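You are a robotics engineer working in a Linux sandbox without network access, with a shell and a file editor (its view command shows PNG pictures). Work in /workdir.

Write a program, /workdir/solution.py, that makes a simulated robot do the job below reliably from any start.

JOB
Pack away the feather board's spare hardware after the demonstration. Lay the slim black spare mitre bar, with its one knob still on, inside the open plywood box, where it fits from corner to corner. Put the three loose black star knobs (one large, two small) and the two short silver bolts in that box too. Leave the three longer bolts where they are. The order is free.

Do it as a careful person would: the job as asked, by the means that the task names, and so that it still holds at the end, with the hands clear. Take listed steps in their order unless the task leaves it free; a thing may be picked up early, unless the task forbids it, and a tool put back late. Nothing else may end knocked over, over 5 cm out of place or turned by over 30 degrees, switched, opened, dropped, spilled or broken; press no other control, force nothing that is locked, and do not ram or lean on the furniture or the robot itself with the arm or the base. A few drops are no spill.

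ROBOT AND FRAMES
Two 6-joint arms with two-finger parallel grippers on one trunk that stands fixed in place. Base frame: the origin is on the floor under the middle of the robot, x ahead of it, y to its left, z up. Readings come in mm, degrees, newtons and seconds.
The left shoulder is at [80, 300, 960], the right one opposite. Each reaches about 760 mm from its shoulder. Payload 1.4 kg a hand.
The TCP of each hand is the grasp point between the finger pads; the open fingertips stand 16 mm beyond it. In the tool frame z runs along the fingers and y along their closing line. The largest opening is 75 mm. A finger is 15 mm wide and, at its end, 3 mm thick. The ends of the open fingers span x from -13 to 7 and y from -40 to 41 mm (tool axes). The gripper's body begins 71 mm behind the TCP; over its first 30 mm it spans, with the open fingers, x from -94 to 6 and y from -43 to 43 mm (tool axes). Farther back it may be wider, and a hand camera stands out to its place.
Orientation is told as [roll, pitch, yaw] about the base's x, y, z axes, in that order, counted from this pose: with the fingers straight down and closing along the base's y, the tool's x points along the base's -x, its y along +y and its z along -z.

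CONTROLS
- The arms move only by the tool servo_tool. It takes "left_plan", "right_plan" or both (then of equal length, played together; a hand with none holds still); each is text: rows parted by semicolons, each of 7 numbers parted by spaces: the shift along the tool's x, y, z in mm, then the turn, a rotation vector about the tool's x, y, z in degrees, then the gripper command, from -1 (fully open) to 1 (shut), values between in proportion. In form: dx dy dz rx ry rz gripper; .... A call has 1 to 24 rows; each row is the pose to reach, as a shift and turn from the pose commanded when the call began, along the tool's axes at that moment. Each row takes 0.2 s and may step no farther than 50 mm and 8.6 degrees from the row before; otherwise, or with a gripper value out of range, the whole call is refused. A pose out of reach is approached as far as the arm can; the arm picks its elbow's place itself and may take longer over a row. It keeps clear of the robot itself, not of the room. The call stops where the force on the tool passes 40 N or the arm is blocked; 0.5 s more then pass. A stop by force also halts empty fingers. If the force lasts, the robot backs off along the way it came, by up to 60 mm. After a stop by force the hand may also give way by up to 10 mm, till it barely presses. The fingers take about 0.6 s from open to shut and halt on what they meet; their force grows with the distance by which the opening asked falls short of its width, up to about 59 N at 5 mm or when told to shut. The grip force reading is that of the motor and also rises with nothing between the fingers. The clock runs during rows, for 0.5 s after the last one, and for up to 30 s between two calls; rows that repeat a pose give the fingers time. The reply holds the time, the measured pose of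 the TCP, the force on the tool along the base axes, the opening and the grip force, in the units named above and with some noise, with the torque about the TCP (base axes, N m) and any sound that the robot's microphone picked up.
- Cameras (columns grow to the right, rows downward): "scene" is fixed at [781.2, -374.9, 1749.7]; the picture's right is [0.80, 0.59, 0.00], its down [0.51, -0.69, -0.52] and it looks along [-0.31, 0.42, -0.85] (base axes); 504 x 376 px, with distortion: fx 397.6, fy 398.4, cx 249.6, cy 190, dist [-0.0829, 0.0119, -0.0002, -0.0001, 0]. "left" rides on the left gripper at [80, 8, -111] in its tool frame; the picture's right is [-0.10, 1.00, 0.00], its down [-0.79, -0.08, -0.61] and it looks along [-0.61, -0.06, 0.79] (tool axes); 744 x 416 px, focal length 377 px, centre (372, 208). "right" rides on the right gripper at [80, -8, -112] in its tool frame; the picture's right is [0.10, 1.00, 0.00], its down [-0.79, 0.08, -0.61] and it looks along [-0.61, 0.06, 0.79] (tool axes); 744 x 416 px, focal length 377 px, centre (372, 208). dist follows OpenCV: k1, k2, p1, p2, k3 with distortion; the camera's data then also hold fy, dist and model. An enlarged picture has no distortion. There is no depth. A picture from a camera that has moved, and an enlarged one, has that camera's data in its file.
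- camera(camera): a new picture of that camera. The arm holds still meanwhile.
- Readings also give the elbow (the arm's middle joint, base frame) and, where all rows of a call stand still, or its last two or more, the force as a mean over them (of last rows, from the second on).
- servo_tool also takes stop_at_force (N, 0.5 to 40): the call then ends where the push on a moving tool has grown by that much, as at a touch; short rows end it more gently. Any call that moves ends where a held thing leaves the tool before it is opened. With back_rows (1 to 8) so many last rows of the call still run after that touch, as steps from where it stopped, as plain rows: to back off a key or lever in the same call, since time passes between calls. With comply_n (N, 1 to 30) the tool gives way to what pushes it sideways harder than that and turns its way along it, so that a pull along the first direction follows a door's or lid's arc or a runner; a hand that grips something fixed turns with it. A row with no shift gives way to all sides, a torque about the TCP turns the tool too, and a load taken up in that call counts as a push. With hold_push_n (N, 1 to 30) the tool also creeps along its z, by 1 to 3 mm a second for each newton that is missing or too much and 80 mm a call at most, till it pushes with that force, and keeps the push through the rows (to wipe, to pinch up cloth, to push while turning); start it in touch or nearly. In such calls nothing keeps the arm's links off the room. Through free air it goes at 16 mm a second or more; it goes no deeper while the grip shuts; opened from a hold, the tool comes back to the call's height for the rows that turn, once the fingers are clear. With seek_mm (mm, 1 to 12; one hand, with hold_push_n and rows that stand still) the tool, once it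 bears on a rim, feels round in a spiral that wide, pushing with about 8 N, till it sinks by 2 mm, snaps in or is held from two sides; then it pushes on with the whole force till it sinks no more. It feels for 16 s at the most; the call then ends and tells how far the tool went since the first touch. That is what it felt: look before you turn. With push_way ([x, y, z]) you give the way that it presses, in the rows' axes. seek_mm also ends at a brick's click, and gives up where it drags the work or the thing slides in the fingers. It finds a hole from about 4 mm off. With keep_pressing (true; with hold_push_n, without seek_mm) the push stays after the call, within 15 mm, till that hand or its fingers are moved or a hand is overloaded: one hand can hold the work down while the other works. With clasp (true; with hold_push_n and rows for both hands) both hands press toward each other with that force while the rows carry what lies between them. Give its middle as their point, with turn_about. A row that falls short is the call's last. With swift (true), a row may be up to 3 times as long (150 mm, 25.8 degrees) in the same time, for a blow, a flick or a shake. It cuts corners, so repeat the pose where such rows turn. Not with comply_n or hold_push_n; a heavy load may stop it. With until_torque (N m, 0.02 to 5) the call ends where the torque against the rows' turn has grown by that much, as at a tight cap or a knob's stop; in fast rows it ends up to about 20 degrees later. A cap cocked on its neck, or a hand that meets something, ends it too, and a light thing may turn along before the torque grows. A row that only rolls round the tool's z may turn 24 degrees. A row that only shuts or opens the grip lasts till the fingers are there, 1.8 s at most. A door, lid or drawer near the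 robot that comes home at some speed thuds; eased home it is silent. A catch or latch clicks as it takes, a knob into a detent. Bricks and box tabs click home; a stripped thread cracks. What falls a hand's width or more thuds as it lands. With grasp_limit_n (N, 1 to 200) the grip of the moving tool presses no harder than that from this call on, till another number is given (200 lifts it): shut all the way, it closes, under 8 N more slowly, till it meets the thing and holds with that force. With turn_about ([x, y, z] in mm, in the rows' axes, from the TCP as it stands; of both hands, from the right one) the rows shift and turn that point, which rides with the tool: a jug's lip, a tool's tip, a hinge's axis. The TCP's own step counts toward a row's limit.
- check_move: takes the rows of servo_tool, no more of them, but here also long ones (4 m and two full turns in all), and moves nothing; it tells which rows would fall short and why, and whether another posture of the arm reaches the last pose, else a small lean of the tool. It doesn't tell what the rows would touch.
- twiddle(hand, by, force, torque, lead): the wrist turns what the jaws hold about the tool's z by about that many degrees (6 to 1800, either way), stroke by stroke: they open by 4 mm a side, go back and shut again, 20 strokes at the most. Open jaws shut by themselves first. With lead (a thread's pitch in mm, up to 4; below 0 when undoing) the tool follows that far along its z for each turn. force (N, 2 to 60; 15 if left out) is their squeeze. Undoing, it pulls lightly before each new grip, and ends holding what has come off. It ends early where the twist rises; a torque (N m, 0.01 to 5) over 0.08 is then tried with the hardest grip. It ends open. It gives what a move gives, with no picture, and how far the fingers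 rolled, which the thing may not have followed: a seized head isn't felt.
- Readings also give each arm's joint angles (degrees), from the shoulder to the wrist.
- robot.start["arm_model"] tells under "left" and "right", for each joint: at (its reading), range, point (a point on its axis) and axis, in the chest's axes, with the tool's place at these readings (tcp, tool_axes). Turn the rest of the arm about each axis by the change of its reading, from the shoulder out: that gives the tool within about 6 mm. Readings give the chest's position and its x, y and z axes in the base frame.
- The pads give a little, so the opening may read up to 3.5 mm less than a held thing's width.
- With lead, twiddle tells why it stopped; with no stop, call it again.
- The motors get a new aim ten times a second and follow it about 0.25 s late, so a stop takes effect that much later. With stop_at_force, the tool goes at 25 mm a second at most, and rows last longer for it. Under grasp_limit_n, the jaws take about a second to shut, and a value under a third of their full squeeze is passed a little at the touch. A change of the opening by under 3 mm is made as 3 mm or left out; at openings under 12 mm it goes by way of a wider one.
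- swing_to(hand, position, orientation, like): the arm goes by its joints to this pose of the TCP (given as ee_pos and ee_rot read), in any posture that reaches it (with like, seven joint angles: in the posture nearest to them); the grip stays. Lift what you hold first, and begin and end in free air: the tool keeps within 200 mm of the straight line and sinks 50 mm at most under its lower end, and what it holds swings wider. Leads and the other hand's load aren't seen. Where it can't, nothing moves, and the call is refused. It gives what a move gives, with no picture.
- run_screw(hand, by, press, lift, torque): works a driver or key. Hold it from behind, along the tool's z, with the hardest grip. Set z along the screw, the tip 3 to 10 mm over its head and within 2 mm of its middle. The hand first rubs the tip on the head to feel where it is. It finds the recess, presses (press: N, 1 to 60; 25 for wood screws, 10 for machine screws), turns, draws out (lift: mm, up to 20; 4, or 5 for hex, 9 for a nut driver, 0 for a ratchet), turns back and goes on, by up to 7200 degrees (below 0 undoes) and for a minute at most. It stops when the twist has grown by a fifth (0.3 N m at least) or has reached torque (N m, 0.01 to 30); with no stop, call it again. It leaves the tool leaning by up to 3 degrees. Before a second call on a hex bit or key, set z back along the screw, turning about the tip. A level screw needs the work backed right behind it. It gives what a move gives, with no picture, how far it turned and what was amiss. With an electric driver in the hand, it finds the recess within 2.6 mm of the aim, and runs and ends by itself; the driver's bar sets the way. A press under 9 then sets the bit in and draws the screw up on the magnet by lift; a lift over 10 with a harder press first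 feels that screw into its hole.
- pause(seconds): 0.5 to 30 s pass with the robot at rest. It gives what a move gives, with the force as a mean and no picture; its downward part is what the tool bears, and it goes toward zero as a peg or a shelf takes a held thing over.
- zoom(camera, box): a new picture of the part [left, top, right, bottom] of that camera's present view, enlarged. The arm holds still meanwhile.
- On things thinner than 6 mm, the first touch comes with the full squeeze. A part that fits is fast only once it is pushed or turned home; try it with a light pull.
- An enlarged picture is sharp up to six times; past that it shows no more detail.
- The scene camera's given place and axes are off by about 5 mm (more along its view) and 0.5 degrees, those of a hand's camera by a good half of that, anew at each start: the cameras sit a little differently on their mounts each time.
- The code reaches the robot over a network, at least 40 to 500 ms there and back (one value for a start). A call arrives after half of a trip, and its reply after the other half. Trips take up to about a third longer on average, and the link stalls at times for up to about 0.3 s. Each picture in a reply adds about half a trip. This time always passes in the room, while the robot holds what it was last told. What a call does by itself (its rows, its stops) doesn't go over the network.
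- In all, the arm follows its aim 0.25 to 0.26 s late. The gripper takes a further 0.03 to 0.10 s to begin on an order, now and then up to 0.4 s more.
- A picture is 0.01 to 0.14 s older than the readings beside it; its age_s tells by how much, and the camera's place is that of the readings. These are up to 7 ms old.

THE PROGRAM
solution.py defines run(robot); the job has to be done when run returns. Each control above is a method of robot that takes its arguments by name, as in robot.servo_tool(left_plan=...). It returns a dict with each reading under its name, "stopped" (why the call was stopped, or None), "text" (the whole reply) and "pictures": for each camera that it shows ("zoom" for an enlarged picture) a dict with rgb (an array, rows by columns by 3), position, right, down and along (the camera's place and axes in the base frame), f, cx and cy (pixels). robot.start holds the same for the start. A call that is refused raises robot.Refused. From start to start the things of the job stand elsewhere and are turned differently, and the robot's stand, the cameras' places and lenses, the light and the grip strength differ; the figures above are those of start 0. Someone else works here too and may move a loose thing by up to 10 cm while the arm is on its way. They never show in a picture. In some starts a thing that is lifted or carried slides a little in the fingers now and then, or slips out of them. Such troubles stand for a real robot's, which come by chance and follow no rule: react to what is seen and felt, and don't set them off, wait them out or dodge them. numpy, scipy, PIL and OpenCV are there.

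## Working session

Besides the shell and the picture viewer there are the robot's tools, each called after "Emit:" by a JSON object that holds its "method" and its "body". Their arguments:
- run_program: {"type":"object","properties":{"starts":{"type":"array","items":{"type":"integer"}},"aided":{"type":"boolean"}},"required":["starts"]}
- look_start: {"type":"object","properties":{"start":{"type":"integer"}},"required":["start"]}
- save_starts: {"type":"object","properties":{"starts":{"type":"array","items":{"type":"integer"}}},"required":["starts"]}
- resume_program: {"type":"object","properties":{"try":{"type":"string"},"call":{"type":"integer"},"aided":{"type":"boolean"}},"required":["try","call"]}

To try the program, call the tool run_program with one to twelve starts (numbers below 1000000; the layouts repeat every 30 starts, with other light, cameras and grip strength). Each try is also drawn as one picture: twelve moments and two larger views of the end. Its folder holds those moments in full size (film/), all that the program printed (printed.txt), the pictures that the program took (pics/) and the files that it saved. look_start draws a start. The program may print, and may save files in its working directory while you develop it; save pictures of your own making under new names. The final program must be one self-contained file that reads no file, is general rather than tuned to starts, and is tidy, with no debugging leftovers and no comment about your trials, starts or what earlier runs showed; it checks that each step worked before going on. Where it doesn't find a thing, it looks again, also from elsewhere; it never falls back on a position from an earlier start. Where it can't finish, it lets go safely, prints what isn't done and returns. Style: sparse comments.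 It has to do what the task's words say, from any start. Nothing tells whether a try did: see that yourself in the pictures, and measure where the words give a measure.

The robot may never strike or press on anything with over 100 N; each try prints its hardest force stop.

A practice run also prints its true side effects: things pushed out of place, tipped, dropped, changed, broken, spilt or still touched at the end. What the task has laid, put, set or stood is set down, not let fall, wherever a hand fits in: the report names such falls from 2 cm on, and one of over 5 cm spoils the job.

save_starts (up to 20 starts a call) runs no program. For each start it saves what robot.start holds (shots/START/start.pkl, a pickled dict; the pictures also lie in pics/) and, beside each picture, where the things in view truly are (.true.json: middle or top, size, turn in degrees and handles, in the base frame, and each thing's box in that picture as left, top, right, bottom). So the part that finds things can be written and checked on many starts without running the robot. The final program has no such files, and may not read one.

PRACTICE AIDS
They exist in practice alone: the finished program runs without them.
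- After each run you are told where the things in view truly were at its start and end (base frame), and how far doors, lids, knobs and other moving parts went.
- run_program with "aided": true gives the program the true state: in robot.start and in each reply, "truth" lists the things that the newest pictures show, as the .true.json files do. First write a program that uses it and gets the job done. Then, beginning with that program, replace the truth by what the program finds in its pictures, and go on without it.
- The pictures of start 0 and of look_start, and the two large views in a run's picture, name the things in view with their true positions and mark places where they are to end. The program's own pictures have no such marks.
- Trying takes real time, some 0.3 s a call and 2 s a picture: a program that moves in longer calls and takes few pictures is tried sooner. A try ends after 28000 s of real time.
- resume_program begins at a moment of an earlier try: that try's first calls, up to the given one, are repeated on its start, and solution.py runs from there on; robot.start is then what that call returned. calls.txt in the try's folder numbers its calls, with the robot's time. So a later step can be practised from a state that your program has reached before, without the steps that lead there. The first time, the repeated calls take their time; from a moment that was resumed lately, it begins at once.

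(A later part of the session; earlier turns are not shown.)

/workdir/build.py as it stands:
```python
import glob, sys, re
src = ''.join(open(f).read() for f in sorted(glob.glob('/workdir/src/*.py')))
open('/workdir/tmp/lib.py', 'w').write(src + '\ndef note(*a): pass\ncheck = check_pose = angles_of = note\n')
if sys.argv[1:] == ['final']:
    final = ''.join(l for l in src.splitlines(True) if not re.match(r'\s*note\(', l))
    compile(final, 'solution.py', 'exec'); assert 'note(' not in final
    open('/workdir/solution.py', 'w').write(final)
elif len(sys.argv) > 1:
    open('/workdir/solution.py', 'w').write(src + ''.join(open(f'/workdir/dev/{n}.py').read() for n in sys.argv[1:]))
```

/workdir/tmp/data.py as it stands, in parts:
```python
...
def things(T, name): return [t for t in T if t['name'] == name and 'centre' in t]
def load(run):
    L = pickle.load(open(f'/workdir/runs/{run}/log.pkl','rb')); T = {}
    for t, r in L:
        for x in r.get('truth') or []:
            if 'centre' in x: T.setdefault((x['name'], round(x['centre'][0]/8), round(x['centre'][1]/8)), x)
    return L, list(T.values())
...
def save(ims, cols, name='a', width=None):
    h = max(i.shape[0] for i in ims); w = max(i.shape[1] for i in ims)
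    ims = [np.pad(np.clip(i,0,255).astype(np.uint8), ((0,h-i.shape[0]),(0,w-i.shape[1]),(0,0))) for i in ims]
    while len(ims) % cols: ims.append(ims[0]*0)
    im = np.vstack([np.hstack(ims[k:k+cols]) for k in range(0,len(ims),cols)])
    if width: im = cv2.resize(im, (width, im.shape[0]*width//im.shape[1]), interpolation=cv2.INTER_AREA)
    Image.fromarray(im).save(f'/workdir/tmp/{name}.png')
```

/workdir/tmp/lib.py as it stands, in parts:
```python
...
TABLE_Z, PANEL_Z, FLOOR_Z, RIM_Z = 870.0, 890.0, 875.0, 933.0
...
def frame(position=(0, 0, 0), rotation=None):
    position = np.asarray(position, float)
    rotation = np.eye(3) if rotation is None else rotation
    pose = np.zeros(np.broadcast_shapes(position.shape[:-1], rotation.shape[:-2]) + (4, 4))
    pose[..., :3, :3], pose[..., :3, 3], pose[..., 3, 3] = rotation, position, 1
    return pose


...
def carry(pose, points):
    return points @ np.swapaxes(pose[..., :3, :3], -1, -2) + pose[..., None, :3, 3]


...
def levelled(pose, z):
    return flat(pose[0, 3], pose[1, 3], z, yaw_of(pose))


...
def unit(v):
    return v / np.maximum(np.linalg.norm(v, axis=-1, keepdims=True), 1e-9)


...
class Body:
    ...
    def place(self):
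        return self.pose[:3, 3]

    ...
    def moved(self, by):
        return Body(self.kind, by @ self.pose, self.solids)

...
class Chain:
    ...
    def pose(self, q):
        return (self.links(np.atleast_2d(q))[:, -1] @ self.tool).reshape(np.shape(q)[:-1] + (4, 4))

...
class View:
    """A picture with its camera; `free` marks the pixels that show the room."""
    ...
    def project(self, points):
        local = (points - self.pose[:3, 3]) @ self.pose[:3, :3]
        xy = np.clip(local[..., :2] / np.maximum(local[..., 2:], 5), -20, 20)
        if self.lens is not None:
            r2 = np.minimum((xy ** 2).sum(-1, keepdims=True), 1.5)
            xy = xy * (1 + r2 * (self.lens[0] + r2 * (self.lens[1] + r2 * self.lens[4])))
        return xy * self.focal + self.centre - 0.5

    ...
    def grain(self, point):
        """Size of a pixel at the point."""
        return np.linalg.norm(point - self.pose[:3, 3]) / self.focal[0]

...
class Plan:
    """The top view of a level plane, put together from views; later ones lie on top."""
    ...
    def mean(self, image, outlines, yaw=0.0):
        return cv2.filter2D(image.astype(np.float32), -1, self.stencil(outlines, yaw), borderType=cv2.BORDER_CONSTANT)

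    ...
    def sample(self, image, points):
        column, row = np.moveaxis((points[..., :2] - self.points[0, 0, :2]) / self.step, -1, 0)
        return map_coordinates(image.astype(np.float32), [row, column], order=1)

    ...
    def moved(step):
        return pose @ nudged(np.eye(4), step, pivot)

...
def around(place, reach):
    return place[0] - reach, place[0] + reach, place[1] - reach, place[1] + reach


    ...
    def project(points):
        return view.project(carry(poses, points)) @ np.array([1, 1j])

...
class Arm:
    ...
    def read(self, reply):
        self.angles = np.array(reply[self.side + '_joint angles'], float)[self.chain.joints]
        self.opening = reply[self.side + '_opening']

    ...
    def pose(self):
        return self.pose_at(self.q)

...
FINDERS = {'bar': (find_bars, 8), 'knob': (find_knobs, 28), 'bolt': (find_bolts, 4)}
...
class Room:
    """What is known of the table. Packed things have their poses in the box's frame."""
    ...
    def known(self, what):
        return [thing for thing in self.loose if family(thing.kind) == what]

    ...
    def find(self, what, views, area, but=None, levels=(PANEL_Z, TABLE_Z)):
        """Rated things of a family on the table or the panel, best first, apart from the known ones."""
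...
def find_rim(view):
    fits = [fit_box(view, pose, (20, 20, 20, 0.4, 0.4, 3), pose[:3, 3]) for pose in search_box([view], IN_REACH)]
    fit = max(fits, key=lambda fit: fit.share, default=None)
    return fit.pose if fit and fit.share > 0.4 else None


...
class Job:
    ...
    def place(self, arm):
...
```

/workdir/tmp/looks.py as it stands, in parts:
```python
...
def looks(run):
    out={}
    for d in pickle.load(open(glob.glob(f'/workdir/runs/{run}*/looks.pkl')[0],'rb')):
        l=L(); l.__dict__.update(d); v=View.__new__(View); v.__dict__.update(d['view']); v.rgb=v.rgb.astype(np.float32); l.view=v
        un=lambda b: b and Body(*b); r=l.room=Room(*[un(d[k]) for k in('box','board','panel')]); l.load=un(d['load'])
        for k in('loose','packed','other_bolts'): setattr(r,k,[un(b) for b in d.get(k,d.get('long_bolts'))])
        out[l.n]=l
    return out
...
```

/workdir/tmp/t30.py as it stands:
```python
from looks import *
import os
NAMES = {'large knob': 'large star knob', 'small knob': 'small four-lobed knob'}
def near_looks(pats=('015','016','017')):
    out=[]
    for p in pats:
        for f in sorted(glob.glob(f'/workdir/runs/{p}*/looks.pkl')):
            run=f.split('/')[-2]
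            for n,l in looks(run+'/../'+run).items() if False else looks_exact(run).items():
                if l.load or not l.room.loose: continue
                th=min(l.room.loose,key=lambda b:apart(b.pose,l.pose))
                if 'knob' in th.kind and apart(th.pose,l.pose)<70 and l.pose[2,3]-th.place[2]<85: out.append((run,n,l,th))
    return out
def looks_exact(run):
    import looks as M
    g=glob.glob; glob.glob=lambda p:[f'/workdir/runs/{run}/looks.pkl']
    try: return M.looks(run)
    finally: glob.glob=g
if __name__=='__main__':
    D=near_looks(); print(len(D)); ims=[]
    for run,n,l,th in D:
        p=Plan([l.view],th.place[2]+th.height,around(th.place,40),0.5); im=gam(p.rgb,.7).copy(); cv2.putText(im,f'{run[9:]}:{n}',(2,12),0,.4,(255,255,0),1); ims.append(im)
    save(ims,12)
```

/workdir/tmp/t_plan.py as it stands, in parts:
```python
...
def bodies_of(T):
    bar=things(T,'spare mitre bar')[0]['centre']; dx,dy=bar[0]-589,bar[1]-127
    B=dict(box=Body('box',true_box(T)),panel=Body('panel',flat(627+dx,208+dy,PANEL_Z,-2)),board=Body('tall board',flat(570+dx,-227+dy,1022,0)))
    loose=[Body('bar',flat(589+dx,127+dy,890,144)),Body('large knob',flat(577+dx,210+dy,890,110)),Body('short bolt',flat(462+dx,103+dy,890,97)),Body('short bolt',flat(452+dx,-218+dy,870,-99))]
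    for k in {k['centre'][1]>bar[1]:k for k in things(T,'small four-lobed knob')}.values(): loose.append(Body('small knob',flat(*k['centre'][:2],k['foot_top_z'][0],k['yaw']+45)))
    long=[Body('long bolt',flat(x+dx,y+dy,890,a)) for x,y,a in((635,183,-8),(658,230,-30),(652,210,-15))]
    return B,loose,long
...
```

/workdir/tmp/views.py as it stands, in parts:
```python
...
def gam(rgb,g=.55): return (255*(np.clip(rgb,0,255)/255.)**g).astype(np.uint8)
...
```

Emit:
{"method": "run_program", "body": {"starts": [101]}}

```text
start 101: the program ran to its end; ended at 366 s after 254 calls; force stops 0; side effects: none; picture: runs/027_start101/film.png
truly, at the start (base frame, mm): spare mitre bar middle [589.0, 177.0, 918.0], turned 144.0 degrees; plywood box top [510.0, -20.0, 875.0], turned 90.0 degrees; large star knob middle [577.0, 260.0, 905.0], turned 110.0 degrees; plywood box middle [510.0, -20.0, 901.0], turned 90.0 degrees; small four-lobed knob middle [597.0, -313.0, 883.0], turned -143.0 degrees; small four-lobed knob middle [560.0, 334.0, 903.0], turned 89.0 degrees; short hex bolt middle [462.0, 153.0, 894.0], turned 179.0 degrees; short hex bolt middle [452.0, -168.0, 874.0], turned -180.0 degrees; fence lock lever middle [277.0, 488.0, 772.0], turned to -0.0 degrees (shut 0.0, open 70.0); threaded star knob middle [518.0, 228.0, 918.0], turned 144.0 degrees; tall board far knob middle [570.0, -177.0, 1013.0], turned to 0.0 degrees (shut 0.0, open 270.0); tall board comb middle [696.0, -212.0, 939.0], slid to 0.0 (shut 0.0, open 9.0); walnut panel middle [627.0, 258.0, 880.0], turned 88.0 degrees; tall black feather board middle [697.0, -177.0, 944.0], turned -180.0 degrees; hold-down arm middle [672.0, -179.0, 1041.0], turned to -0.0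 degrees (shut 0.0, open 60.0); hex bolt middle [635.0, 233.0, 894.0], turned -94.0 degrees
truly, at the end (base frame, mm): spare mitre bar middle [520.0, -26.0, 903.0], turned 126.0 degrees; plywood box top [510.0, -20.0, 875.0], turned 90.0 degrees; large star knob middle [559.0, 5.0, 890.0], turned 113.0 degrees; plywood box middle [510.0, -20.0, 901.0], turned 90.0 degrees; small four-lobed knob middle [455.0, -22.0, 888.0], turned -133.0 degrees; small four-lobed knob middle [493.0, -63.0, 888.0], turned 33.0 degrees; short hex bolt middle [501.0, -26.0, 885.0], turned 44.0 degrees; short hex bolt middle [533.0, -88.0, 879.0], turned -87.0 degrees; fence lock lever middle [277.0, 488.0, 772.0], turned to -0.0 degrees (shut 0.0, open 70.0); plywood board middle [594.0, 603.0, 879.0], turned 90.0 degrees; tall board far knob middle [570.0, -177.0, 1013.0], turned to 0.0 degrees (shut 0.0, open 270.0); teal board fifth feather middle [515.0, 733.0, 880.0], turned to 0.0 degrees (shut 0.0, open 14.0); walnut panel middle [627.0, 258.0, 880.0], turned 88.0 degrees; teal board fourth feather middle [539.0, 733.0, 880.0], turned to 0.0 degrees (shut 0.0, open 14.0)
truly, parts that move: fence lock lever turns from 0 (shut) to 70 (open) degrees: -0 at the start, -0 to -0 on the way, -0 at the end; tall board far knob turns from 0 (shut) to 270 (open) degrees: 0 at the start, 0 to 0 on the way, 0 at the end; tall board comb slides from 0 (shut) to 9 (open) mm: 0 at the start, 0 to 0 on the way, 0 at the end; hold-down arm turns from 0 (shut) to 60 (open) degrees: -0 at the start, -0 to -0 on the way, -0 at the end; tall board near knob turns from 0 (shut) to 270 (open) degrees: 0 at the start, 0 to 0 on the way, 0 at the end; teal board fifth feather turns from 0 (shut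) to 14 (open) degrees: 0 at the start, 0 to 0 on the way, 0 at the end; teal board fourth feather turns from 0 (shut) to 14 (open) degrees: 0 at the start, 0 to 0 on the way, 0 at the end; tall board side knob turns from 0 (shut) to 270 (open) degrees: 0 at the start, 0 to 0 on the way, 0 at the end
The bar, three knobs and two short bolts are in the box.
```

```bash
cd /workdir && python3 build.py rec main
```

```text
(no output)
```

Emit:
{"method": "run_program", "body": {"starts": [63], "aided": true}}

```text
start 63: the program ran to its end; ended at 1003 s after 517 calls; force stops 0; side effects: none; picture: runs/028_start63/film.png
truly, at the start (base frame, mm): spare mitre bar middle [589.0, 177.0, 918.0], turned 144.0 degrees; plywood box top [510.0, -20.0, 875.0], turned 90.0 degrees; large star knob middle [577.0, 260.0, 905.0], turned 110.0 degrees; plywood box middle [510.0, -20.0, 901.0], turned 90.0 degrees; small four-lobed knob middle [480.0, -346.0, 883.0], turned -64.0 degrees; small four-lobed knob middle [557.0, 359.0, 903.0], turned 119.0 degrees; short hex bolt middle [462.0, 153.0, 894.0], turned 179.0 degrees; short hex bolt middle [452.0, -168.0, 874.0], turned -180.0 degrees; threaded star knob middle [518.0, 228.0, 918.0], turned 144.0 degrees; walnut panel middle [627.0, 258.0, 880.0], turned 88.0 degrees; tall board far knob middle [570.0, -177.0, 1013.0], turned to 0.0 degrees (shut 0.0, open 270.0); hex bolt middle [635.0, 233.0, 894.0], turned -94.0 degrees; hex bolt middle [652.0, 260.0, 894.0], turned -102.0 degrees; hex bolt middle [658.0, 280.0, 894.0], turned -116.0 degrees; tall board comb middle [696.0, -212.0, 939.0], slid to 0.0 (shut 0.0, open 9.0); tall board side knob middle [675.0, -154.0, 930.0], turned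 to 0.0 degrees (shut 0.0, open 270.0)
truly, at the end (base frame, mm): spare mitre bar middle [522.0, -21.0, 903.0], turned 126.0 degrees; plywood box top [510.0, -20.0, 875.0], turned 90.0 degrees; large star knob middle [554.0, 12.0, 890.0], turned 126.0 degrees; plywood box middle [510.0, -20.0, 901.0], turned 90.0 degrees; small four-lobed knob middle [460.0, -33.0, 888.0], turned -53.0 degrees; small four-lobed knob middle [498.0, -69.0, 888.0], turned 42.0 degrees; short hex bolt middle [504.0, -38.0, 879.0], turned -144.0 degrees; short hex bolt middle [452.0, -168.0, 874.0], turned -180.0 degrees; plywood board middle [594.0, 603.0, 879.0], turned 90.0 degrees; tall board far knob middle [570.0, -177.0, 1013.0], turned to 0.0 degrees (shut 0.0, open 270.0); walnut panel middle [627.0, 255.0, 880.0], turned 89.0 degrees
truly, parts that move: tall board far knob turns from 0 (shut) to 270 (open) degrees: 0 at the start, 0 to 0 on the way, 0 at the end; tall board comb slides from 0 (shut) to 9 (open) mm: 0 at the start, 0 to 0 on the way, 0 at the end; tall board side knob turns from 0 (shut) to 270 (open) degrees: 0 at the start, 0 to 0 on the way, 0 at the end; hold-down arm turns from 0 (shut) to 60 (open) degrees: -0 at the start, -0 to -0 on the way, -0 at the end; tall board near knob turns from 0 (shut) to 270 (open) degrees: 0 at the start, 0 to 0 on the way, 0 at the end; fence lock lever turns from 0 (shut) to 70 (open) degrees: -0 at the start, -0 to -0 on the way, -0 at the end; small board magnet knob turns from 0 (shut) to 180 (open) degrees: -0 at the start, -0 to -0 on the way, 0 at the end; rip fence slides from -90 (shut) to 360 (open) mm: 0 at the start, 0 to 0 on the way, 0 at the end
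Setback: the left arm cannot reach
Setback: the small knob has moved
Setback: the fingers missed the short bolt
Setback: the fingers missed the short bolt
Setback: the short bolt is not where it was seen
Setback: the fingers missed the short bolt
Setback: the fingers missed the short bolt
Setback: the fingers missed the short bolt
Setback: the fingers missed the short bolt
Setback: the fingers missed the short bolt
Setback: the fingers missed the short bolt
Setback: the short bolt has moved
Setback: the fingers missed the short bolt
Setback: the fingers missed the short bolt
Setback: the fingers missed the short bolt
Not done, not seen to be in the box: 1 bolt.
```

```bash
cd /workdir && grep -vE '\]    step|\] (cal|rim) ' runs/028_start63/notes.txt | tr -s ' ' | cut -c1-170 | awk 'NR>10' | grep -v 'long bolt \[' | head -130
```

```text
[11] notice 0.43 short bolt [668.6 389. 870. ]
[11] box [505. -22. 933.] yaw 90 err [-4.6 -1.8] true yaw 90 tilt 0 z [870.0, 933.0] board [ 565. -178. 1022.] 1.5 panel [625.3 255. 890. ]
[22] bar fit 0.92 172
[23] grasp bar [586. 175. 890.] yaw 144 err [-3. -2.2] true yaw 144 tilt 0 z [890.0, 946.0] cost 4 [-36. 29. -1.] 37.24 [18.2]
[27] bar fit 0.77 138
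[27] aim [-1.3 -3. 0. ] -0.34 [585. 172. 890.] yaw 144 err [-4.3 -5.2] true yaw 144 tilt 0 z [890.0, 946.0]
[34] touched [ 3.2 0.8 3.2 -0.4 -1.3 0.3]
[36] gripped 17.4 [ 2.4 1.9 -0.1 -0.4 -0.9 0.4]
[39] held 0.7 49 [ 0.6 -1.1 -0.5 0.1 -0.6 -0.1] 17.4
[39] placing bar cost 12 [-54. 32. 3.] [ 0.1 -4. -55.8] [24.8]
[41] held 0.55 36 [ 1.5 1.1 1.3 0.1 1.7 -0.1] 17.4
[45] held 0.5 31 [1.2 0.7 1.9 0.1 1.5 0. ] 17.4
[45] TROUBLE the left arm cannot reach
[48] placing bar cost 21 [-54. 31. 8.] [ 0.3 -6.1 -50.3] [24.2]
[50] held 0.56 41 [-5.7 -2.1 1.9 -0.1 1.5 0. ] 17.4
[53] held 0.65 46 [-1.3 0.5 3.1 0. 2.5 0.1] 17.4
[63] down [ 5.2 -7.4 -0.2 -1.8 -2.5 -0.4]
[66] placed [517. -30. 875.] yaw 125 err [-4.8 -8.8] true yaw 126 tilt 0 z [875.0, 931.0]
[67] confirm 0.33 [524. -28. 903.] tilt 1/0 err [ 2. -7. 0.] knob [ 1. -7. 1.] True
[69] found [(1.33, 'large knob', array([576., 254., 890.]))]
[70] grasp large knob [575. 255. 890.] yaw 34 err [-2.3 -4.6] true yaw 110 tilt 0 z [890.0, 920.0] cost 1 [-17. 28. -2.] 75.0 [20.4]
[74] aim [-0.5 -2.9 1.1]
[83] gripped 50.8 [-0.5 -1.3 0.7 -0.1 -0.6 0.1]
[86] placing large knob cost 16 [-1. 33. -2.] [ 25.7 -43.2 -57. ] [9.4]
[102] down [ 1.7 -0.1 -1. -0.7 -1. 0.1]
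[105] placed [552. 4. 875.] yaw 50 err [-2.3 -7.9] true yaw 126 tilt 0 z [875.0, 905.0]
[106] confirm 0.44 [552. 6. 890.] tilt 1/0 err [-2. -6. -0.] True
[108] found [(0.69, 'small knob', array([553., 355., 890.]))]
[109] grasp small knob [555. 355. 890.] yaw 72 err [-2.5 -3.8] true yaw 119 tilt 0 z [890.0, 917.0] cost 5 [61. 36. -3.] 63.71 [29.8]
[112] aim [-0.5 1. 1.4]
[125] gripped 38.5 [-0.2 1.1 -1. -0.3 0.2 -0.3]
[128] placing small knob cost 17 [-15. 37. -4.] [-49.7 17.2 -57.4] [21.7]
[142] down [ 1.7 -1.4 -1.5 -0. -0.3 0.4]
[145] placed [491. -73. 875.] yaw -2 err [-6.7 -3.8] true yaw 42 tilt 0 z [875.0, 902.0]
[146] confirm 0.55 [505. -77. 891.] tilt 2/0 err [ 7. -8. 3.] True
[159] found [(1.55, 'small knob', array([ 476., -346., 870.]))]
[160] grasp small knob [ 473. -349. 870.] yaw 70 err [-7.2 -3.3] true yaw -64 tilt 0 z [870.0, 897.0] cost 1 [-23. 25. 0.] 69.0 [49.3]
[163] aim [inf inf inf]
[163] TROUBLE the small knob has moved
[167] found []
[169] found [(1.1, 'small knob', array([ 545., -303., 870.]))]
[170] grasp small knob [ 545. -303. 870.] yaw 78 err [-7.3 -1.3] true yaw -65 tilt 0 z [870.0, 897.0] cost 1 [-9. 25. 0.] 67.79 [38.]
[173] aim [2.1 0.8 3.1]
[181] gripped 37.2 [ 0.4 -0.8 -2.3 -0.6 0.2 0. ]
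[184] placing small knob cost 8 [-0. 19. 1.] [-14.6 49.5 -57.1] [29.1]
[202] down [ 0.7 1.1 -3.3 0.4 -0.7 -0.1]
[205] placed [456. -34. 875.] yaw 87 err [-4. -1.2] true yaw -53 tilt 0 z [875.0, 902.0]
[206] confirm 0.31 [457. -30. 890.] tilt 1/0 err [-3. 3. 2.] True
[215] notice 0.8 short bolt [464. 150. 890.]
[215] notice 0.62 short bolt [453.8 384.2 890. ]
[215] notice 0.55 short bolt [ 445.4 -175.8 870. ]
[215] notice 0.42 short bolt [681.8 389. 870. ]
[215] notice 0.42 short bolt [ 610.6 -119.4 870. ]
[217] found []
[219] found [(0.52, 'short bolt', array([513., 385., 890.])), (0.47, 'short bolt', array([543., 385., 890.]))]
[220] grasp short bolt [513. 385. 890.] yaw -15 cost 17 [-0. 17. 10.] 23.47 [28.1]
[225] found []
[231] touched [-1.6 -2.9 2.6 0. -0.1 -0.2]
[233] gripped 0.0 [-2.5 -3.8 -3.9 -0. 0.1 -0.3]
[234] TROUBLE the fingers missed the short bolt
[238] found []
[240] found [(0.44, 'short bolt', array([548., 383., 890.]))]
[241] grasp short bolt [548. 383. 890.] yaw -12 cost 14 [ 3. 19. 10.] 29.25 [19.3]
[244] found []
[251] touched [-0.9 -1.8 2.4 0.1 -0.1 0. ]
[253] gripped 0.0 [-0.6 -2.8 -4.3 0. -0.3 0. ]
[254] TROUBLE the fingers missed the short bolt
[258] found []
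[260] found [(0.69, 'long bolt', array([523., 385., 890.])), (0.67, 'long bolt', array([475., 385., 890.]))]
[262] found []
[264] found []
[264] TROUBLE the short bolt is not where it was seen
[269] found [(0.83, 'short bolt', array([464., 157., 890.])), (0.72, 'short bolt', array([456., 154., 890.]))]
[270] grasp short bolt [464. 150. 890.] yaw 93 err [ 1. -1.] true yaw 178 tilt 95 z [884.0, 904.0] cost 19 [93. 39. -9.] 35.1 [8.6]
[274] found []
[280] touched [ 0.2 -0.1 3.7 0.3 -0.1 -0. ]
[282] gripped 0.0 [ 1.2 1.3 1. 0.6 -0.2 0. ]
[283] TROUBLE the fingers missed the short bolt
[289] found [(0.73, 'short bolt', array([461., 148., 890.]))]
[290] grasp short bolt [464. 150. 890.] yaw 114 err [-5. -3.] true yaw -173 tilt 95 z [885.0, 904.0] cost 4 [-51. 16. 1.] 35.55 [26.5]
[293] found [(0.71, 'short bolt', array([466., 147., 890.]))]
[293] aim [ 2. -3.4 0. ] 6.0 [466. 147. 890.] yaw 120 err [-3. -6.4] true yaw -173 tilt 95 z [885.0, 904.0]
[299] touched [-1.9 0.3 2.2 -0.1 -0.2 0.1]
[301] gripped 4.6 [-1.5 -0.2 0.1 -0.2 -0.4 0.1]
[304] placing short bolt cost 17 [-23. 36. -4.] [-13.8 1.5 -43.7] [26.]
[317] down [-0.7 0.1 -3.9 0.2 0.1 0. ]
[320] placed [504. -36. 875.] yaw 158 err [-0.5 2.3] true yaw -144 tilt 95 z [870.0, 889.0]
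[329] notice 0.61 short bolt [455. 383. 890.]
[329] notice 0.54 short bolt [ 445.4 -175.8 870. ]
[329] notice 0.42 short bolt [681.8 389. 870. ]
[329] notice 0.41 short bolt [ 610.6 -119.4 870. ]
[331] found [(0.74, 'long bolt', array([442., 380., 890.]))]
[333] found [(0.52, 'short bolt', array([554., 383., 890.])), (0.47, 'short bolt', array([510., 383., 890.]))]
[334] grasp short bolt [510. 383. 890.] yaw -15 cost 14 [-0. 15. 8.] 24.61 [24.1]
[339] found []
[345] touched [ 2. -1.3 3. -0.2 -0.6 -0.2]
[347] gripped 0.0 [ 3.4 -1.9 0.9 -0.2 -0.7 -0.4]
[348] TROUBLE the fingers missed the short bolt
[352] found []
[354] found [(0.49, 'short bolt', array([553., 383., 890.]))]
[355] grasp short bolt [553. 383. 890.] yaw -15 cost 16 [-0. 19. 11.] 27.21 [16.9]
[360] found []
[369] touched [-1.2 -2.5 2.9 0.2 -0.2 -0. ]
[371] gripped 0.0 [-0.5 -4.2 -0.2 0.2 -0.4 -0.1]
[372] TROUBLE the fingers missed the short bolt
[376] found []
[378] found [(0.67, 'long bolt', array([568., 383., 890.]))]
[380] found []
[382] found [(0.48, 'short bolt', array([554., 382., 890.])), (0.45, 'short bolt', array([592., 381., 890.]))]
[383] grasp short bolt [553. 383. 890.] yaw 171 cost 14 [ 6. 21. 8.] 31.57 [15.4]
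[386] found []
[393] touched [-0.9 -0.1 2.7 -0.1 -0.4 -0.3]
[395] gripped 0.0 [-0.1 -1.3 -1.6 -0.3 -0.7 -0.4]
[396] TROUBLE the fingers missed the short bolt
[400] found []
[402] found [(0.74, 'long bolt', array([514., 385., 890.]))]
[404] found [(0.43, 'short bolt', array([682., 370., 890.])), (0.42, 'short bolt', array([493., 379., 890.]))]
[405] grasp short bolt [493. 379. 890.] yaw 6 cost 10 [ 2. 12. 9.] 32.59 [22.2]
[409] found []
[416] touched [ 0.7 -1.9 2.5 -0.1 -0.4 0.1]
[418] gripped 0.0 [ 1.2 -2.1 -4.1 -0.2 -0.2 0. ]
[419] TROUBLE the fingers missed the short bolt
[423] found []
[425] found [(0.7, 'long bolt', array([504., 385., 890.]))]
[427] found []
[429] found [(0.44, 'short bolt', array([478., 385., 890.]))]
[430] grasp short bolt [493. 379. 890.] yaw 171 cost 9 [-5. 11. 9.] 30.2 [22.8]
[434] found [(0.55, 'short bolt', array([495., 384., 890.]))]
[434] aim [2.6 4.6 0. ] 21.0 [495. 384. 890.] yaw -168
[440] touched [ 0.5 -0.5 2.4 0. -0.5 -0.1]
```

```bash
cd /workdir/tmp && python3 looks.py 028_start63 219 240 269 274 raw >/dev/null; cat data.py views.py | head -60
```

```text
import sys, pickle, json, glob; sys.path.insert(0,'/workdir/tmp')
from lib import *
from PIL import Image
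np.set_printoptions(suppress=True, linewidth=200, precision=1)
def things(T, name): return [t for t in T if t['name'] == name and 'centre' in t]
def load(run):
    L = pickle.load(open(f'/workdir/runs/{run}/log.pkl','rb')); T = {}
    for t, r in L:
        for x in r.get('truth') or []:
            if 'centre' in x: T.setdefault((x['name'], round(x['centre'][0]/8), round(x['centre'][1]/8)), x)
    return L, list(T.values())
def read_pose(r, h): return frame(r[h+'_ee_pos'], turn('xyz', *r[h+'_ee_rot']) @ FINGERS_DOWN)
def true_box(T):
    b = things(T,'plywood box')[0]; return flat(b['centre'][0], b['centre'][1], RIM_Z, b['yaw'])
def save(ims, cols, name='a', width=None):
    h = max(i.shape[0] for i in ims); w = max(i.shape[1] for i in ims)
    ims = [np.pad(np.clip(i,0,255).astype(np.uint8), ((0,h-i.shape[0]),(0,w-i.shape[1]),(0,0))) for i in ims]
    while len(ims) % cols: ims.append(ims[0]*0)
    im = np.vstack([np.hstack(ims[k:k+cols]) for k in range(0,len(ims),cols)])
    if width: im = cv2.resize(im, (width, im.shape[0]*width//im.shape[1]), interpolation=cv2.INTER_AREA)
    Image.fromarray(im).save(f'/workdir/tmp/{name}.png')
from data import *
RUNS=['008_start1','008_start5','008_start10','008_start13','008_start15','008_start29']
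def calibrated(run):
    L,T=load(run); tb=true_box(T); out=[]; H=[]; last=None
    ch={h:Chain(L[0][1]['arm_model'][h],np.array(L[0][1]['chest position'])) for h in('left','right')}
    for t,r in L:
        if 'left_ee_pos' in r: last=r
        for h in ('left','right'):
            if t!='start' and h in r.get('pictures',{}):
                tool=read_pose(last,h)
                H.append((t,h,View(r['pictures'][h]).without([carry(tool,b) for b in hand_blocks(last[h+'_opening'])],7),tool,last))
    for side in ('left','right'):
        obs=[]
        for t,h,v,tool,last in H:
            if h!=side or v.sees(carry(tb,sides(BOX_OUTER,10)[0])).mean()<0.55: continue
            sp=np.array([9,9,9,3,3,3.]); p=align_box(v,tb,sp,tool[:3,3]); p,share,n=fit_box(v,p,sp,tool[:3,3])
            if share>.9: obs.append((np.array(last[h+'_joint angles'])[ch[h].joints],tb@inverse(p)@tool))
        def res(x): return np.r_[np.concatenate([difference(shifted(ch[side].pose(q+x[:6]),x[6:]),m)/[2,2,2,.3,.3,.3] for q,m in obs]),x[:6]/2,x[6:]/3]
        x=least_squares(res,np.zeros(9)).x
        for t,h,v,tool,last in H:
            if h==side:
                true=shifted(ch[h].pose(np.array(last[h+'_joint angles'])[ch[h].joints]+x[:6]),x[6:])
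                v.pose=true@inverse(tool)@v.pose; v.rgb=v.rgb.astype(np.uint8); out.append((t,v,true))
    return out,T
def wire(im,v,blocks,scale=1,off=(0,0),col=(0,255,0)):
    for b in blocks:
        n=len(b)//2
        for i,j in [(k,(k+1)%n) for k in range(n)]+[(n+k,n+(k+1)%n) for k in range(n)]+([(k,n+k) for k in range(n)] if n<9 else []):
            seg=np.linspace(b[i],b[j],8)
            if ((seg-v.pose[:3,3])@v.pose[:3,2]).min()<10: continue
            q=(v.project(seg)+.5-off)*scale-.5
            cv2.polylines(im,[np.rint(q*16).astype(np.int32)],False,col,1,cv2.LINE_AA,4)
def gam(rgb,g=.55): return (255*(np.clip(rgb,0,255)/255.)**g).astype(np.uint8)
def hands():
    C=pickle.load(open('/workdir/tmp/cal.pkl','rb'))
    for V,T in C.values():
        for t,v,_ in V: v.rgb=v.rgb.astype(np.float32)
    return C
if __name__=='__main__':
```

View /workdir/tmp/a.png

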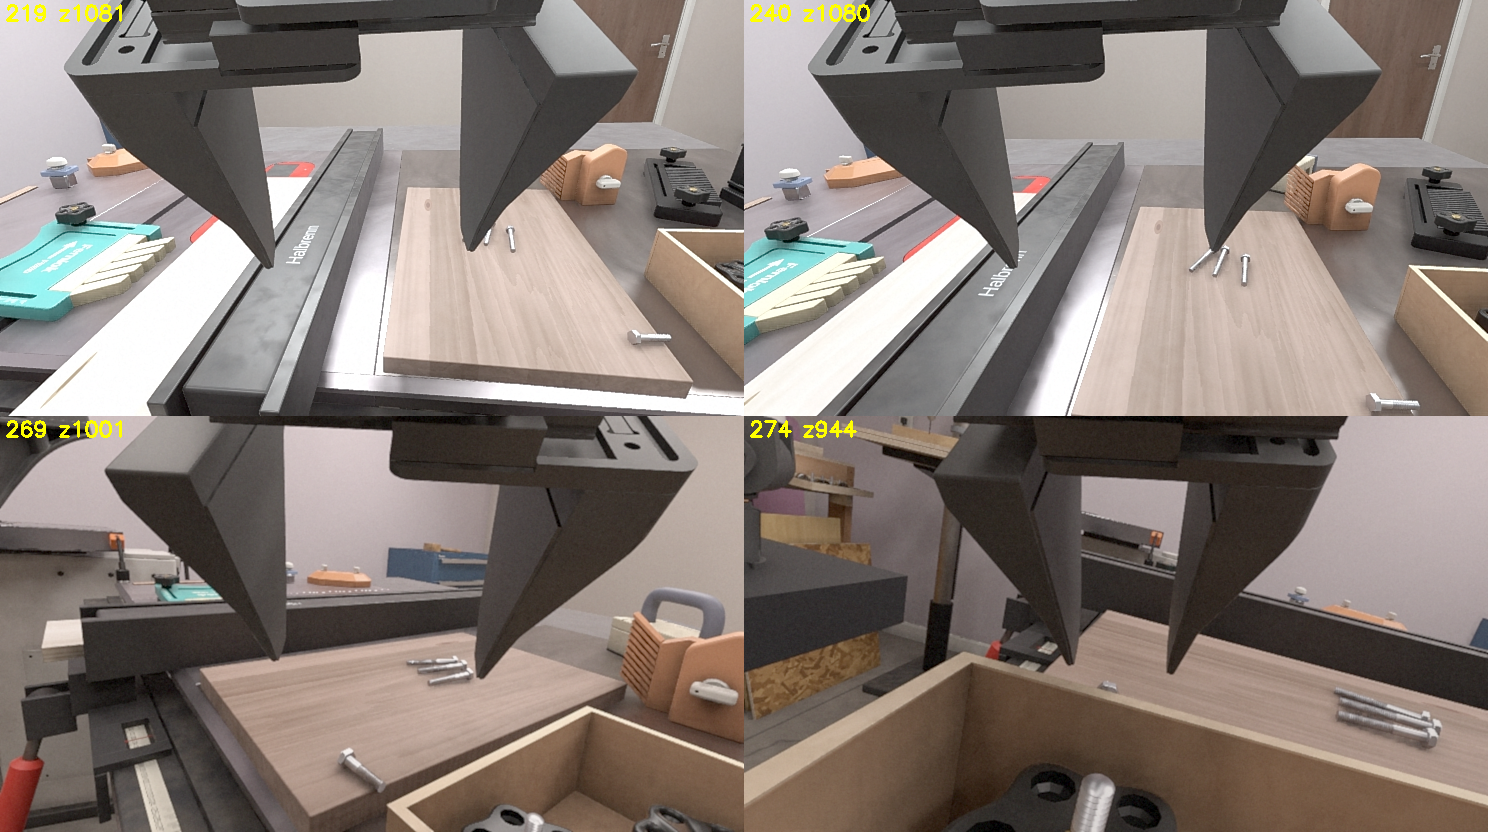

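```bash
cd /workdir/tmp
sed -n 1,30p t41.py; cat > t50.py <<'EOF'
# bolt candidates with labels, from hand looks and scene surveys
from t30 import *
import lib
def label(body,T,off):
    for name,lab,r in(('short hex bolt','S',14),('hex bolt','L',32)):
        if any(np.hypot(*(body.place[:2]-off-t['centre'][:2]))<r for t in things(T,name)): return lab
    return 'F'
def crop(views,body):
    p=Plan(views,body.place[2]+4.5,around(body.place,75),0.6)
    x,y=np.meshgrid(np.arange(-60,60.1,.6),np.arange(-21,21.1,.6)); pts=carry(body.pose,np.stack([x.ravel(),y.ravel(),0*x.ravel()],1))
    return np.stack([p.sample(c,pts).reshape(x.shape) for c in (*p.rgb.transpose(2,0,1),p.free)],-1).astype(np.float16)
out=[]; part=int(sys.argv[1])
files=sorted(glob.glob('/workdir/runs/0[12]*/looks.pkl'))
files=[f for f in files if f.split('/')[-2][:3] in('018','020','026','028')][part::2]
for f in files:
    run=f.split('/')[-2]; K=looks_exact(run)
    log=pickle.load(open(f.replace('looks','log'),'rb')); T0=[t for e in log[:14] for t in (e[2].get('truth') or [])]; del log
    ls=[l for l in K.values() if not l.load and l.pose[2,3]>960]
    late=[l for l in ls if len(l.room.packed)>=4 and l.room.known('bolt')]
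    for l in late[:10]+[l for l in ls if len(l.room.packed)==3][:1]:
        r=l.room; off=r.box.place[:2]-things(T0,'plywood box')[0]['centre'][:2]
        r.loose=[b for b in r.loose if 'bolt' not in b.kind]; r.other_bolts=[]
        keep=[]; f0=lib.find_bolts
        def spy(views,z,area):
            res=f0(views,z,area); keep.extend((id(b),views) for v,b in res); return res
        lib.FINDERS['bolt']=(spy,4)
        T=(l.truth or [])+[t for t in T0 if t['name']=='hex bolt']
        for v,b in r.find('bolt',[l.view],r.area):
            out.append(dict(run=run,n=l.n,value=v,kind=b.kind,pose=b.pose,label=label(b,T,off),crop=crop(dict(keep)[id(b)],b),grain=l.view.grain(b.place),elev=np.degrees(np.arcsin(unit(l.view.pose[:3,3]-b.place)[2])),src='hand'))
    print(run,len(out),flush=True)
pickle.dump(out,open(f'bolts_hand{part}.pkl','wb'))
EOF
(timeout 570 python3 t50.py 0 > o1.txt 2>&1 &) ; timeout 570 python3 t50.py 1 > o2.txt 2>&1; tail -n 2 o1.txt o2.txt
```

```text
from data import *
from t_plan import bodies_of
import time
s=''
for run,pics,T in pickle.load(open('surveys.pkl','rb')):
    B,loose,long=bodies_of(T); wide=View(pics[0]); box=B['box']; board=B['board']
    view=wide.without([np.vstack(above([box], PANEL_Z))] + board.blocks())
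    t=time.time();p=find_panel(view,(300, 1000, -100, 600),0)
    s+=f' {run[9:]}:{(p.place-B["panel"].place)[:2].round().astype(int)}{yaw_of(p.pose):.0f}'
print(s, time.time()-t)
==> o1.txt <==
020_start84 85
026_start5 95

==> o2.txt <==
020_start85 111
028_start63 150
```

```bash
cd /workdir/tmp && sleep 20; cat > t51.py <<'EOF'
from data import *
from t_plan import bodies_of
import lib
from collections import Counter
exec(open('t50.py').read().split("out=[]")[0].split("import lib")[1])
out=[]; part=int(sys.argv[1])
S=pickle.load(open('surveys.pkl','rb'))[part::2]
for run,pics,T in S:
    B,loose,long=bodies_of(T); views=[View(p) for p in pics]; wide=views[0]
    rim=find_rim(wide); ray=rim[:3,3]-wide.pose[:3,3]; err=frame(ray*(RIM_Z-rim[2,3])/ray[2])
    for v in views:
        v.pose=err@v.pose
        if v is not wide:
            c=wide.project(np.array([v.pose[:3,3]+900*v.pose[:3,2]]))[0]; s=wide.size//3; l,t=np.clip(c-s/2,0,wide.size-s).astype(int)
    box=Body('box',levelled(err@rim,RIM_Z)); off=box.place[:2]-B['box'].place[:2]
    mv=lambda b:b.moved(frame(np.r_[off,0]))
    r=Room(box,mv(B['board']),mv(B['panel'])); r.loose=[mv(b) for b in loose if 'bolt' not in b.kind]
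    T2=[dict(name='short hex bolt' if b.kind[0]=='s' else 'hex bolt',centre=b.place) for b in loose+long if 'bolt' in b.kind]
    keep=[]; f0=lib.find_bolts
    def spy(views,z,area):
        res=f0(views,z,area); keep.extend((id(b),views) for v,b in res); return res
    lib.FINDERS['bolt']=(spy,4)
    for v,b in r.find('bolt',views,r.area):
        out.append(dict(run=run,n=0,value=v,kind=b.kind,pose=b.pose,label=label(b,T2,off),crop=crop(dict(keep)[id(b)],b),grain=0.8,elev=60,src='scene'))
pickle.dump(out,open(f'bolts_scene{part}.pkl','wb')); print(Counter((d['kind'],d['label']) for d in out))
EOF
(timeout 550 python3 t51.py 0 > o1.txt 2>&1 &) ; timeout 550 python3 t51.py 1 > o2.txt 2>&1; sleep 5; tail -n 3 o1.txt o2.txt; ls bolts*
```

```text
==> o1.txt <==
Counter({('long bolt', 'L'): 74, ('short bolt', 'S'): 46, ('short bolt', 'F'): 11, ('short bolt', 'L'): 9, ('long bolt', 'F'): 4})

==> o2.txt <==
Counter({('long bolt', 'L'): 75, ('short bolt', 'S'): 46, ('short bolt', 'F'): 12, ('short bolt', 'L'): 7, ('long bolt', 'F'): 5})
bolts_hand0.pkl
bolts_hand1.pkl
bolts_scene0.pkl
bolts_scene1.pkl
```

```bash
cd /workdir/tmp && cat > t52.py <<'EOF'
from data import *
from views import gam
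from collections import Counter
D=[d for f in sorted(glob.glob('bolts_*.pkl')) for d in pickle.load(open(f,'rb'))]
def show(ds,cols=9,key=lambda d:f"{d['src'][0]}{d['label']} {d['value']:.2f}"):
    ims=[]
    for d in ds:
        c=d['crop'].astype(np.float32); im=gam(c[...,:3]*(0.5+0.5*c[...,3:]),.7).copy(); cv2.putText(im,key(d),(2,12),0,.42,(255,255,0),1); ims.append(np.pad(im,((1,1),(1,1),(0,0))))
    save(ims,cols)
if __name__=='__main__':
    S=[d for d in D if d['kind']=='short bolt']
    for src in('hand','scene'):
        for lab in 'SLF': print(src,lab,np.sort([d['value'] for d in S if d['src']==src and d['label']==lab])[[0,1,2,-3,-2,-1]] if sum(d['src']==src and d['label']==lab for d in S)>2 else '',sum(d['src']==src and d['label']==lab for d in S))
    print(Counter((d['src'],d['label']) for d in D if d['kind']=='long bolt'))
    k=lambda d:-d['value']
    show(sorted([d for d in S if d['label']=='F'],key=k)[:45]+sorted([d for d in S if d['label']=='L'],key=k)[:18]+sorted([d for d in S if d['label']=='S'],key=k)[-45:]+[d for d in D if d['kind']=='long bolt' and d['label']=='S'])
EOF
sed -i 's/precision=1/precision=2/' data.py; python3 t52.py
```

```text
hand S [0.42 0.5  0.51 0.92 0.99 1.  ] 54
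hand L [0.43 0.43 0.46 0.78 0.8  0.81] 39
hand F [0.4  0.4  0.41 0.84 0.9  1.06] 40
scene S [0.47 0.52 0.53 0.91 0.94 0.94] 92
scene L [0.48 0.5  0.53 0.61 0.63 0.63] 16
scene F [0.4  0.4  0.41 0.57 0.63 0.67] 23
Counter({('scene', 'L'): 149, ('hand', 'L'): 102, ('hand', 'F'): 9, ('scene', 'F'): 9, ('hand', 'S'): 1})
```

View /workdir/tmp/a.png

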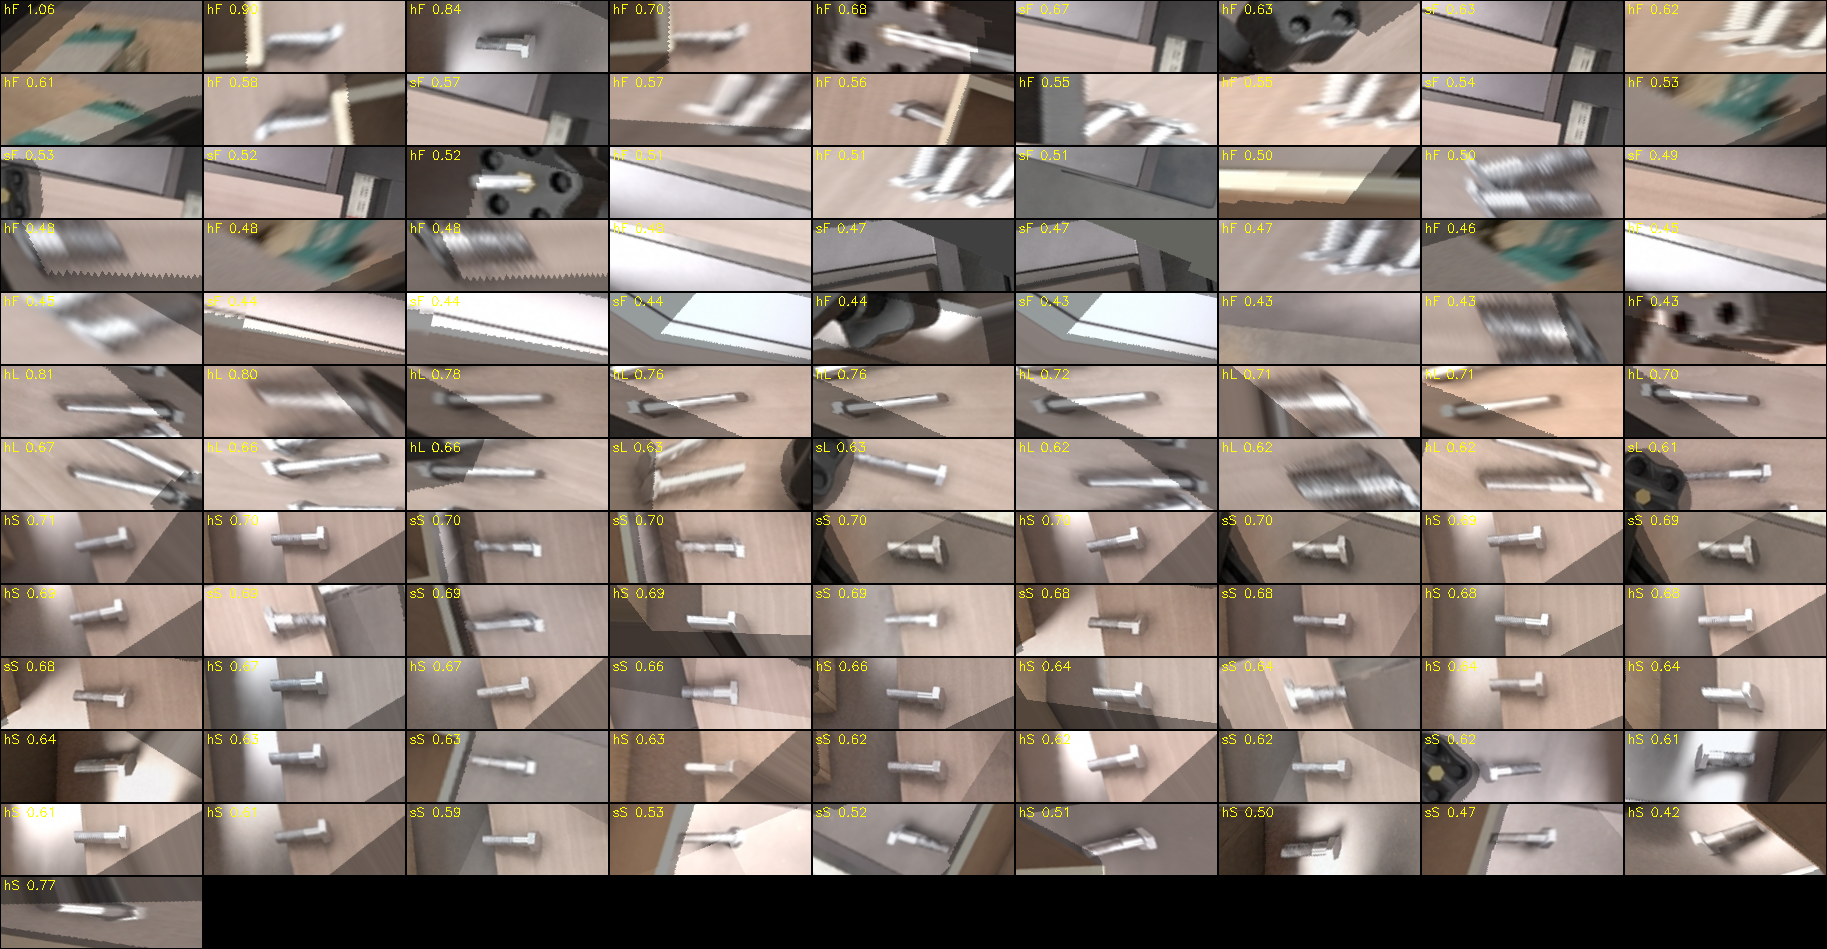

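```bash
cd /workdir/tmp && cat > t53.py <<'EOF'
from t52 import *
S=[d for d in D if d['kind']=='short bolt']
x,y=np.meshgrid(np.arange(-60,60.1,.6),np.arange(-21,21.1,.6))
def ends(d,sig=1.0):
    c=d['crop'].astype(np.float32); col=np.log(cv2.GaussianBlur(c[...,:3],(0,0),sig/.6)+20)
    ims=[col.mean(-1),2*(col[...,0]-col[...,2])]; g=np.array([np.gradient(i) for i in ims]); out=[]
    for x0 in(-17,17):
        w=np.exp(-((x-x0)/8)**4-(y/7)**4)
        T=np.einsum('caij,cbij,ij->ab',g,g,w)/w.sum(); e=np.linalg.eigvalsh(T); out.append((np.sqrt(e[0]/e[1]),np.sqrt(e[0])/.6))
    return np.min(out,0)
for d in S: d['ratio'],d['e']=ends(d); d['vis']=min(d['crop'][30:41,a:b,3].astype(float).mean() for a,b in((55,80),(120,145)))
for key in('ratio','e','elev','vis'):
    for lab in 'SLF': print(key,lab,np.round(np.percentile([d[key] for d in S if d['label']==lab],[0,1,3,10,30,50,70,90,100]),3).tolist())
k=lambda d:-d['value']
ok=[d for d in S if d['ratio']>.25 and d['elev']>25]
print(Counter(d['label'] for d in S),Counter(d['label'] for d in ok))
show(sorted([d for d in ok if d['label']=='F'],key=k)+sorted([d for d in ok if d['label']=='L'],key=k)+[d for d in S if d['label']=='S' and not any(d is o for o in ok)],key=lambda d:f"{d['src'][0]}{d['label']} {d['value']:.2f} r{d['ratio']:.2f} e{d['elev']:.0f} v{d['vis']:.1f}")
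EOF
python3 t53.py
```

```text
ratio S [0.336, 0.346, 0.367, 0.436, 0.492, 0.551, 0.649, 0.728, 0.832]
ratio L [0.054, 0.065, 0.075, 0.087, 0.159, 0.208, 0.297, 0.476, 0.609]
ratio F [0.03, 0.035, 0.038, 0.047, 0.061, 0.198, 0.363, 0.505, 0.851]
e S [0.021, 0.027, 0.032, 0.037, 0.045, 0.058, 0.066, 0.08, 0.101]
e L [0.007, 0.008, 0.009, 0.011, 0.019, 0.023, 0.031, 0.042, 0.056]
e F [0.003, 0.004, 0.004, 0.005, 0.007, 0.008, 0.03, 0.048, 0.096]
elev S [26.282, 27.451, 31.743, 44.822, 56.507, 60.0, 60.0, 60.0, 60.0]
elev L [15.931, 16.107, 16.52, 17.229, 29.668, 32.762, 35.939, 60.0, 60.0]
elev F [13.316, 15.039, 16.119, 17.255, 21.742, 33.857, 60.0, 60.0, 60.0]
vis S [0.19, 0.511, 0.922, 1.0, 1.0, 1.0, 1.0, 1.0, 1.0]
vis L [0.696, 0.742, 0.786, 0.821, 0.945, 1.0, 1.0, 1.0, 1.0]
vis F [0.357, 0.59, 0.799, 0.879, 0.978, 1.0, 1.0, 1.0, 1.0]
Counter({'S': 146, 'F': 63, 'L': 55}) Counter({'S': 146, 'F': 8, 'L': 7})
```

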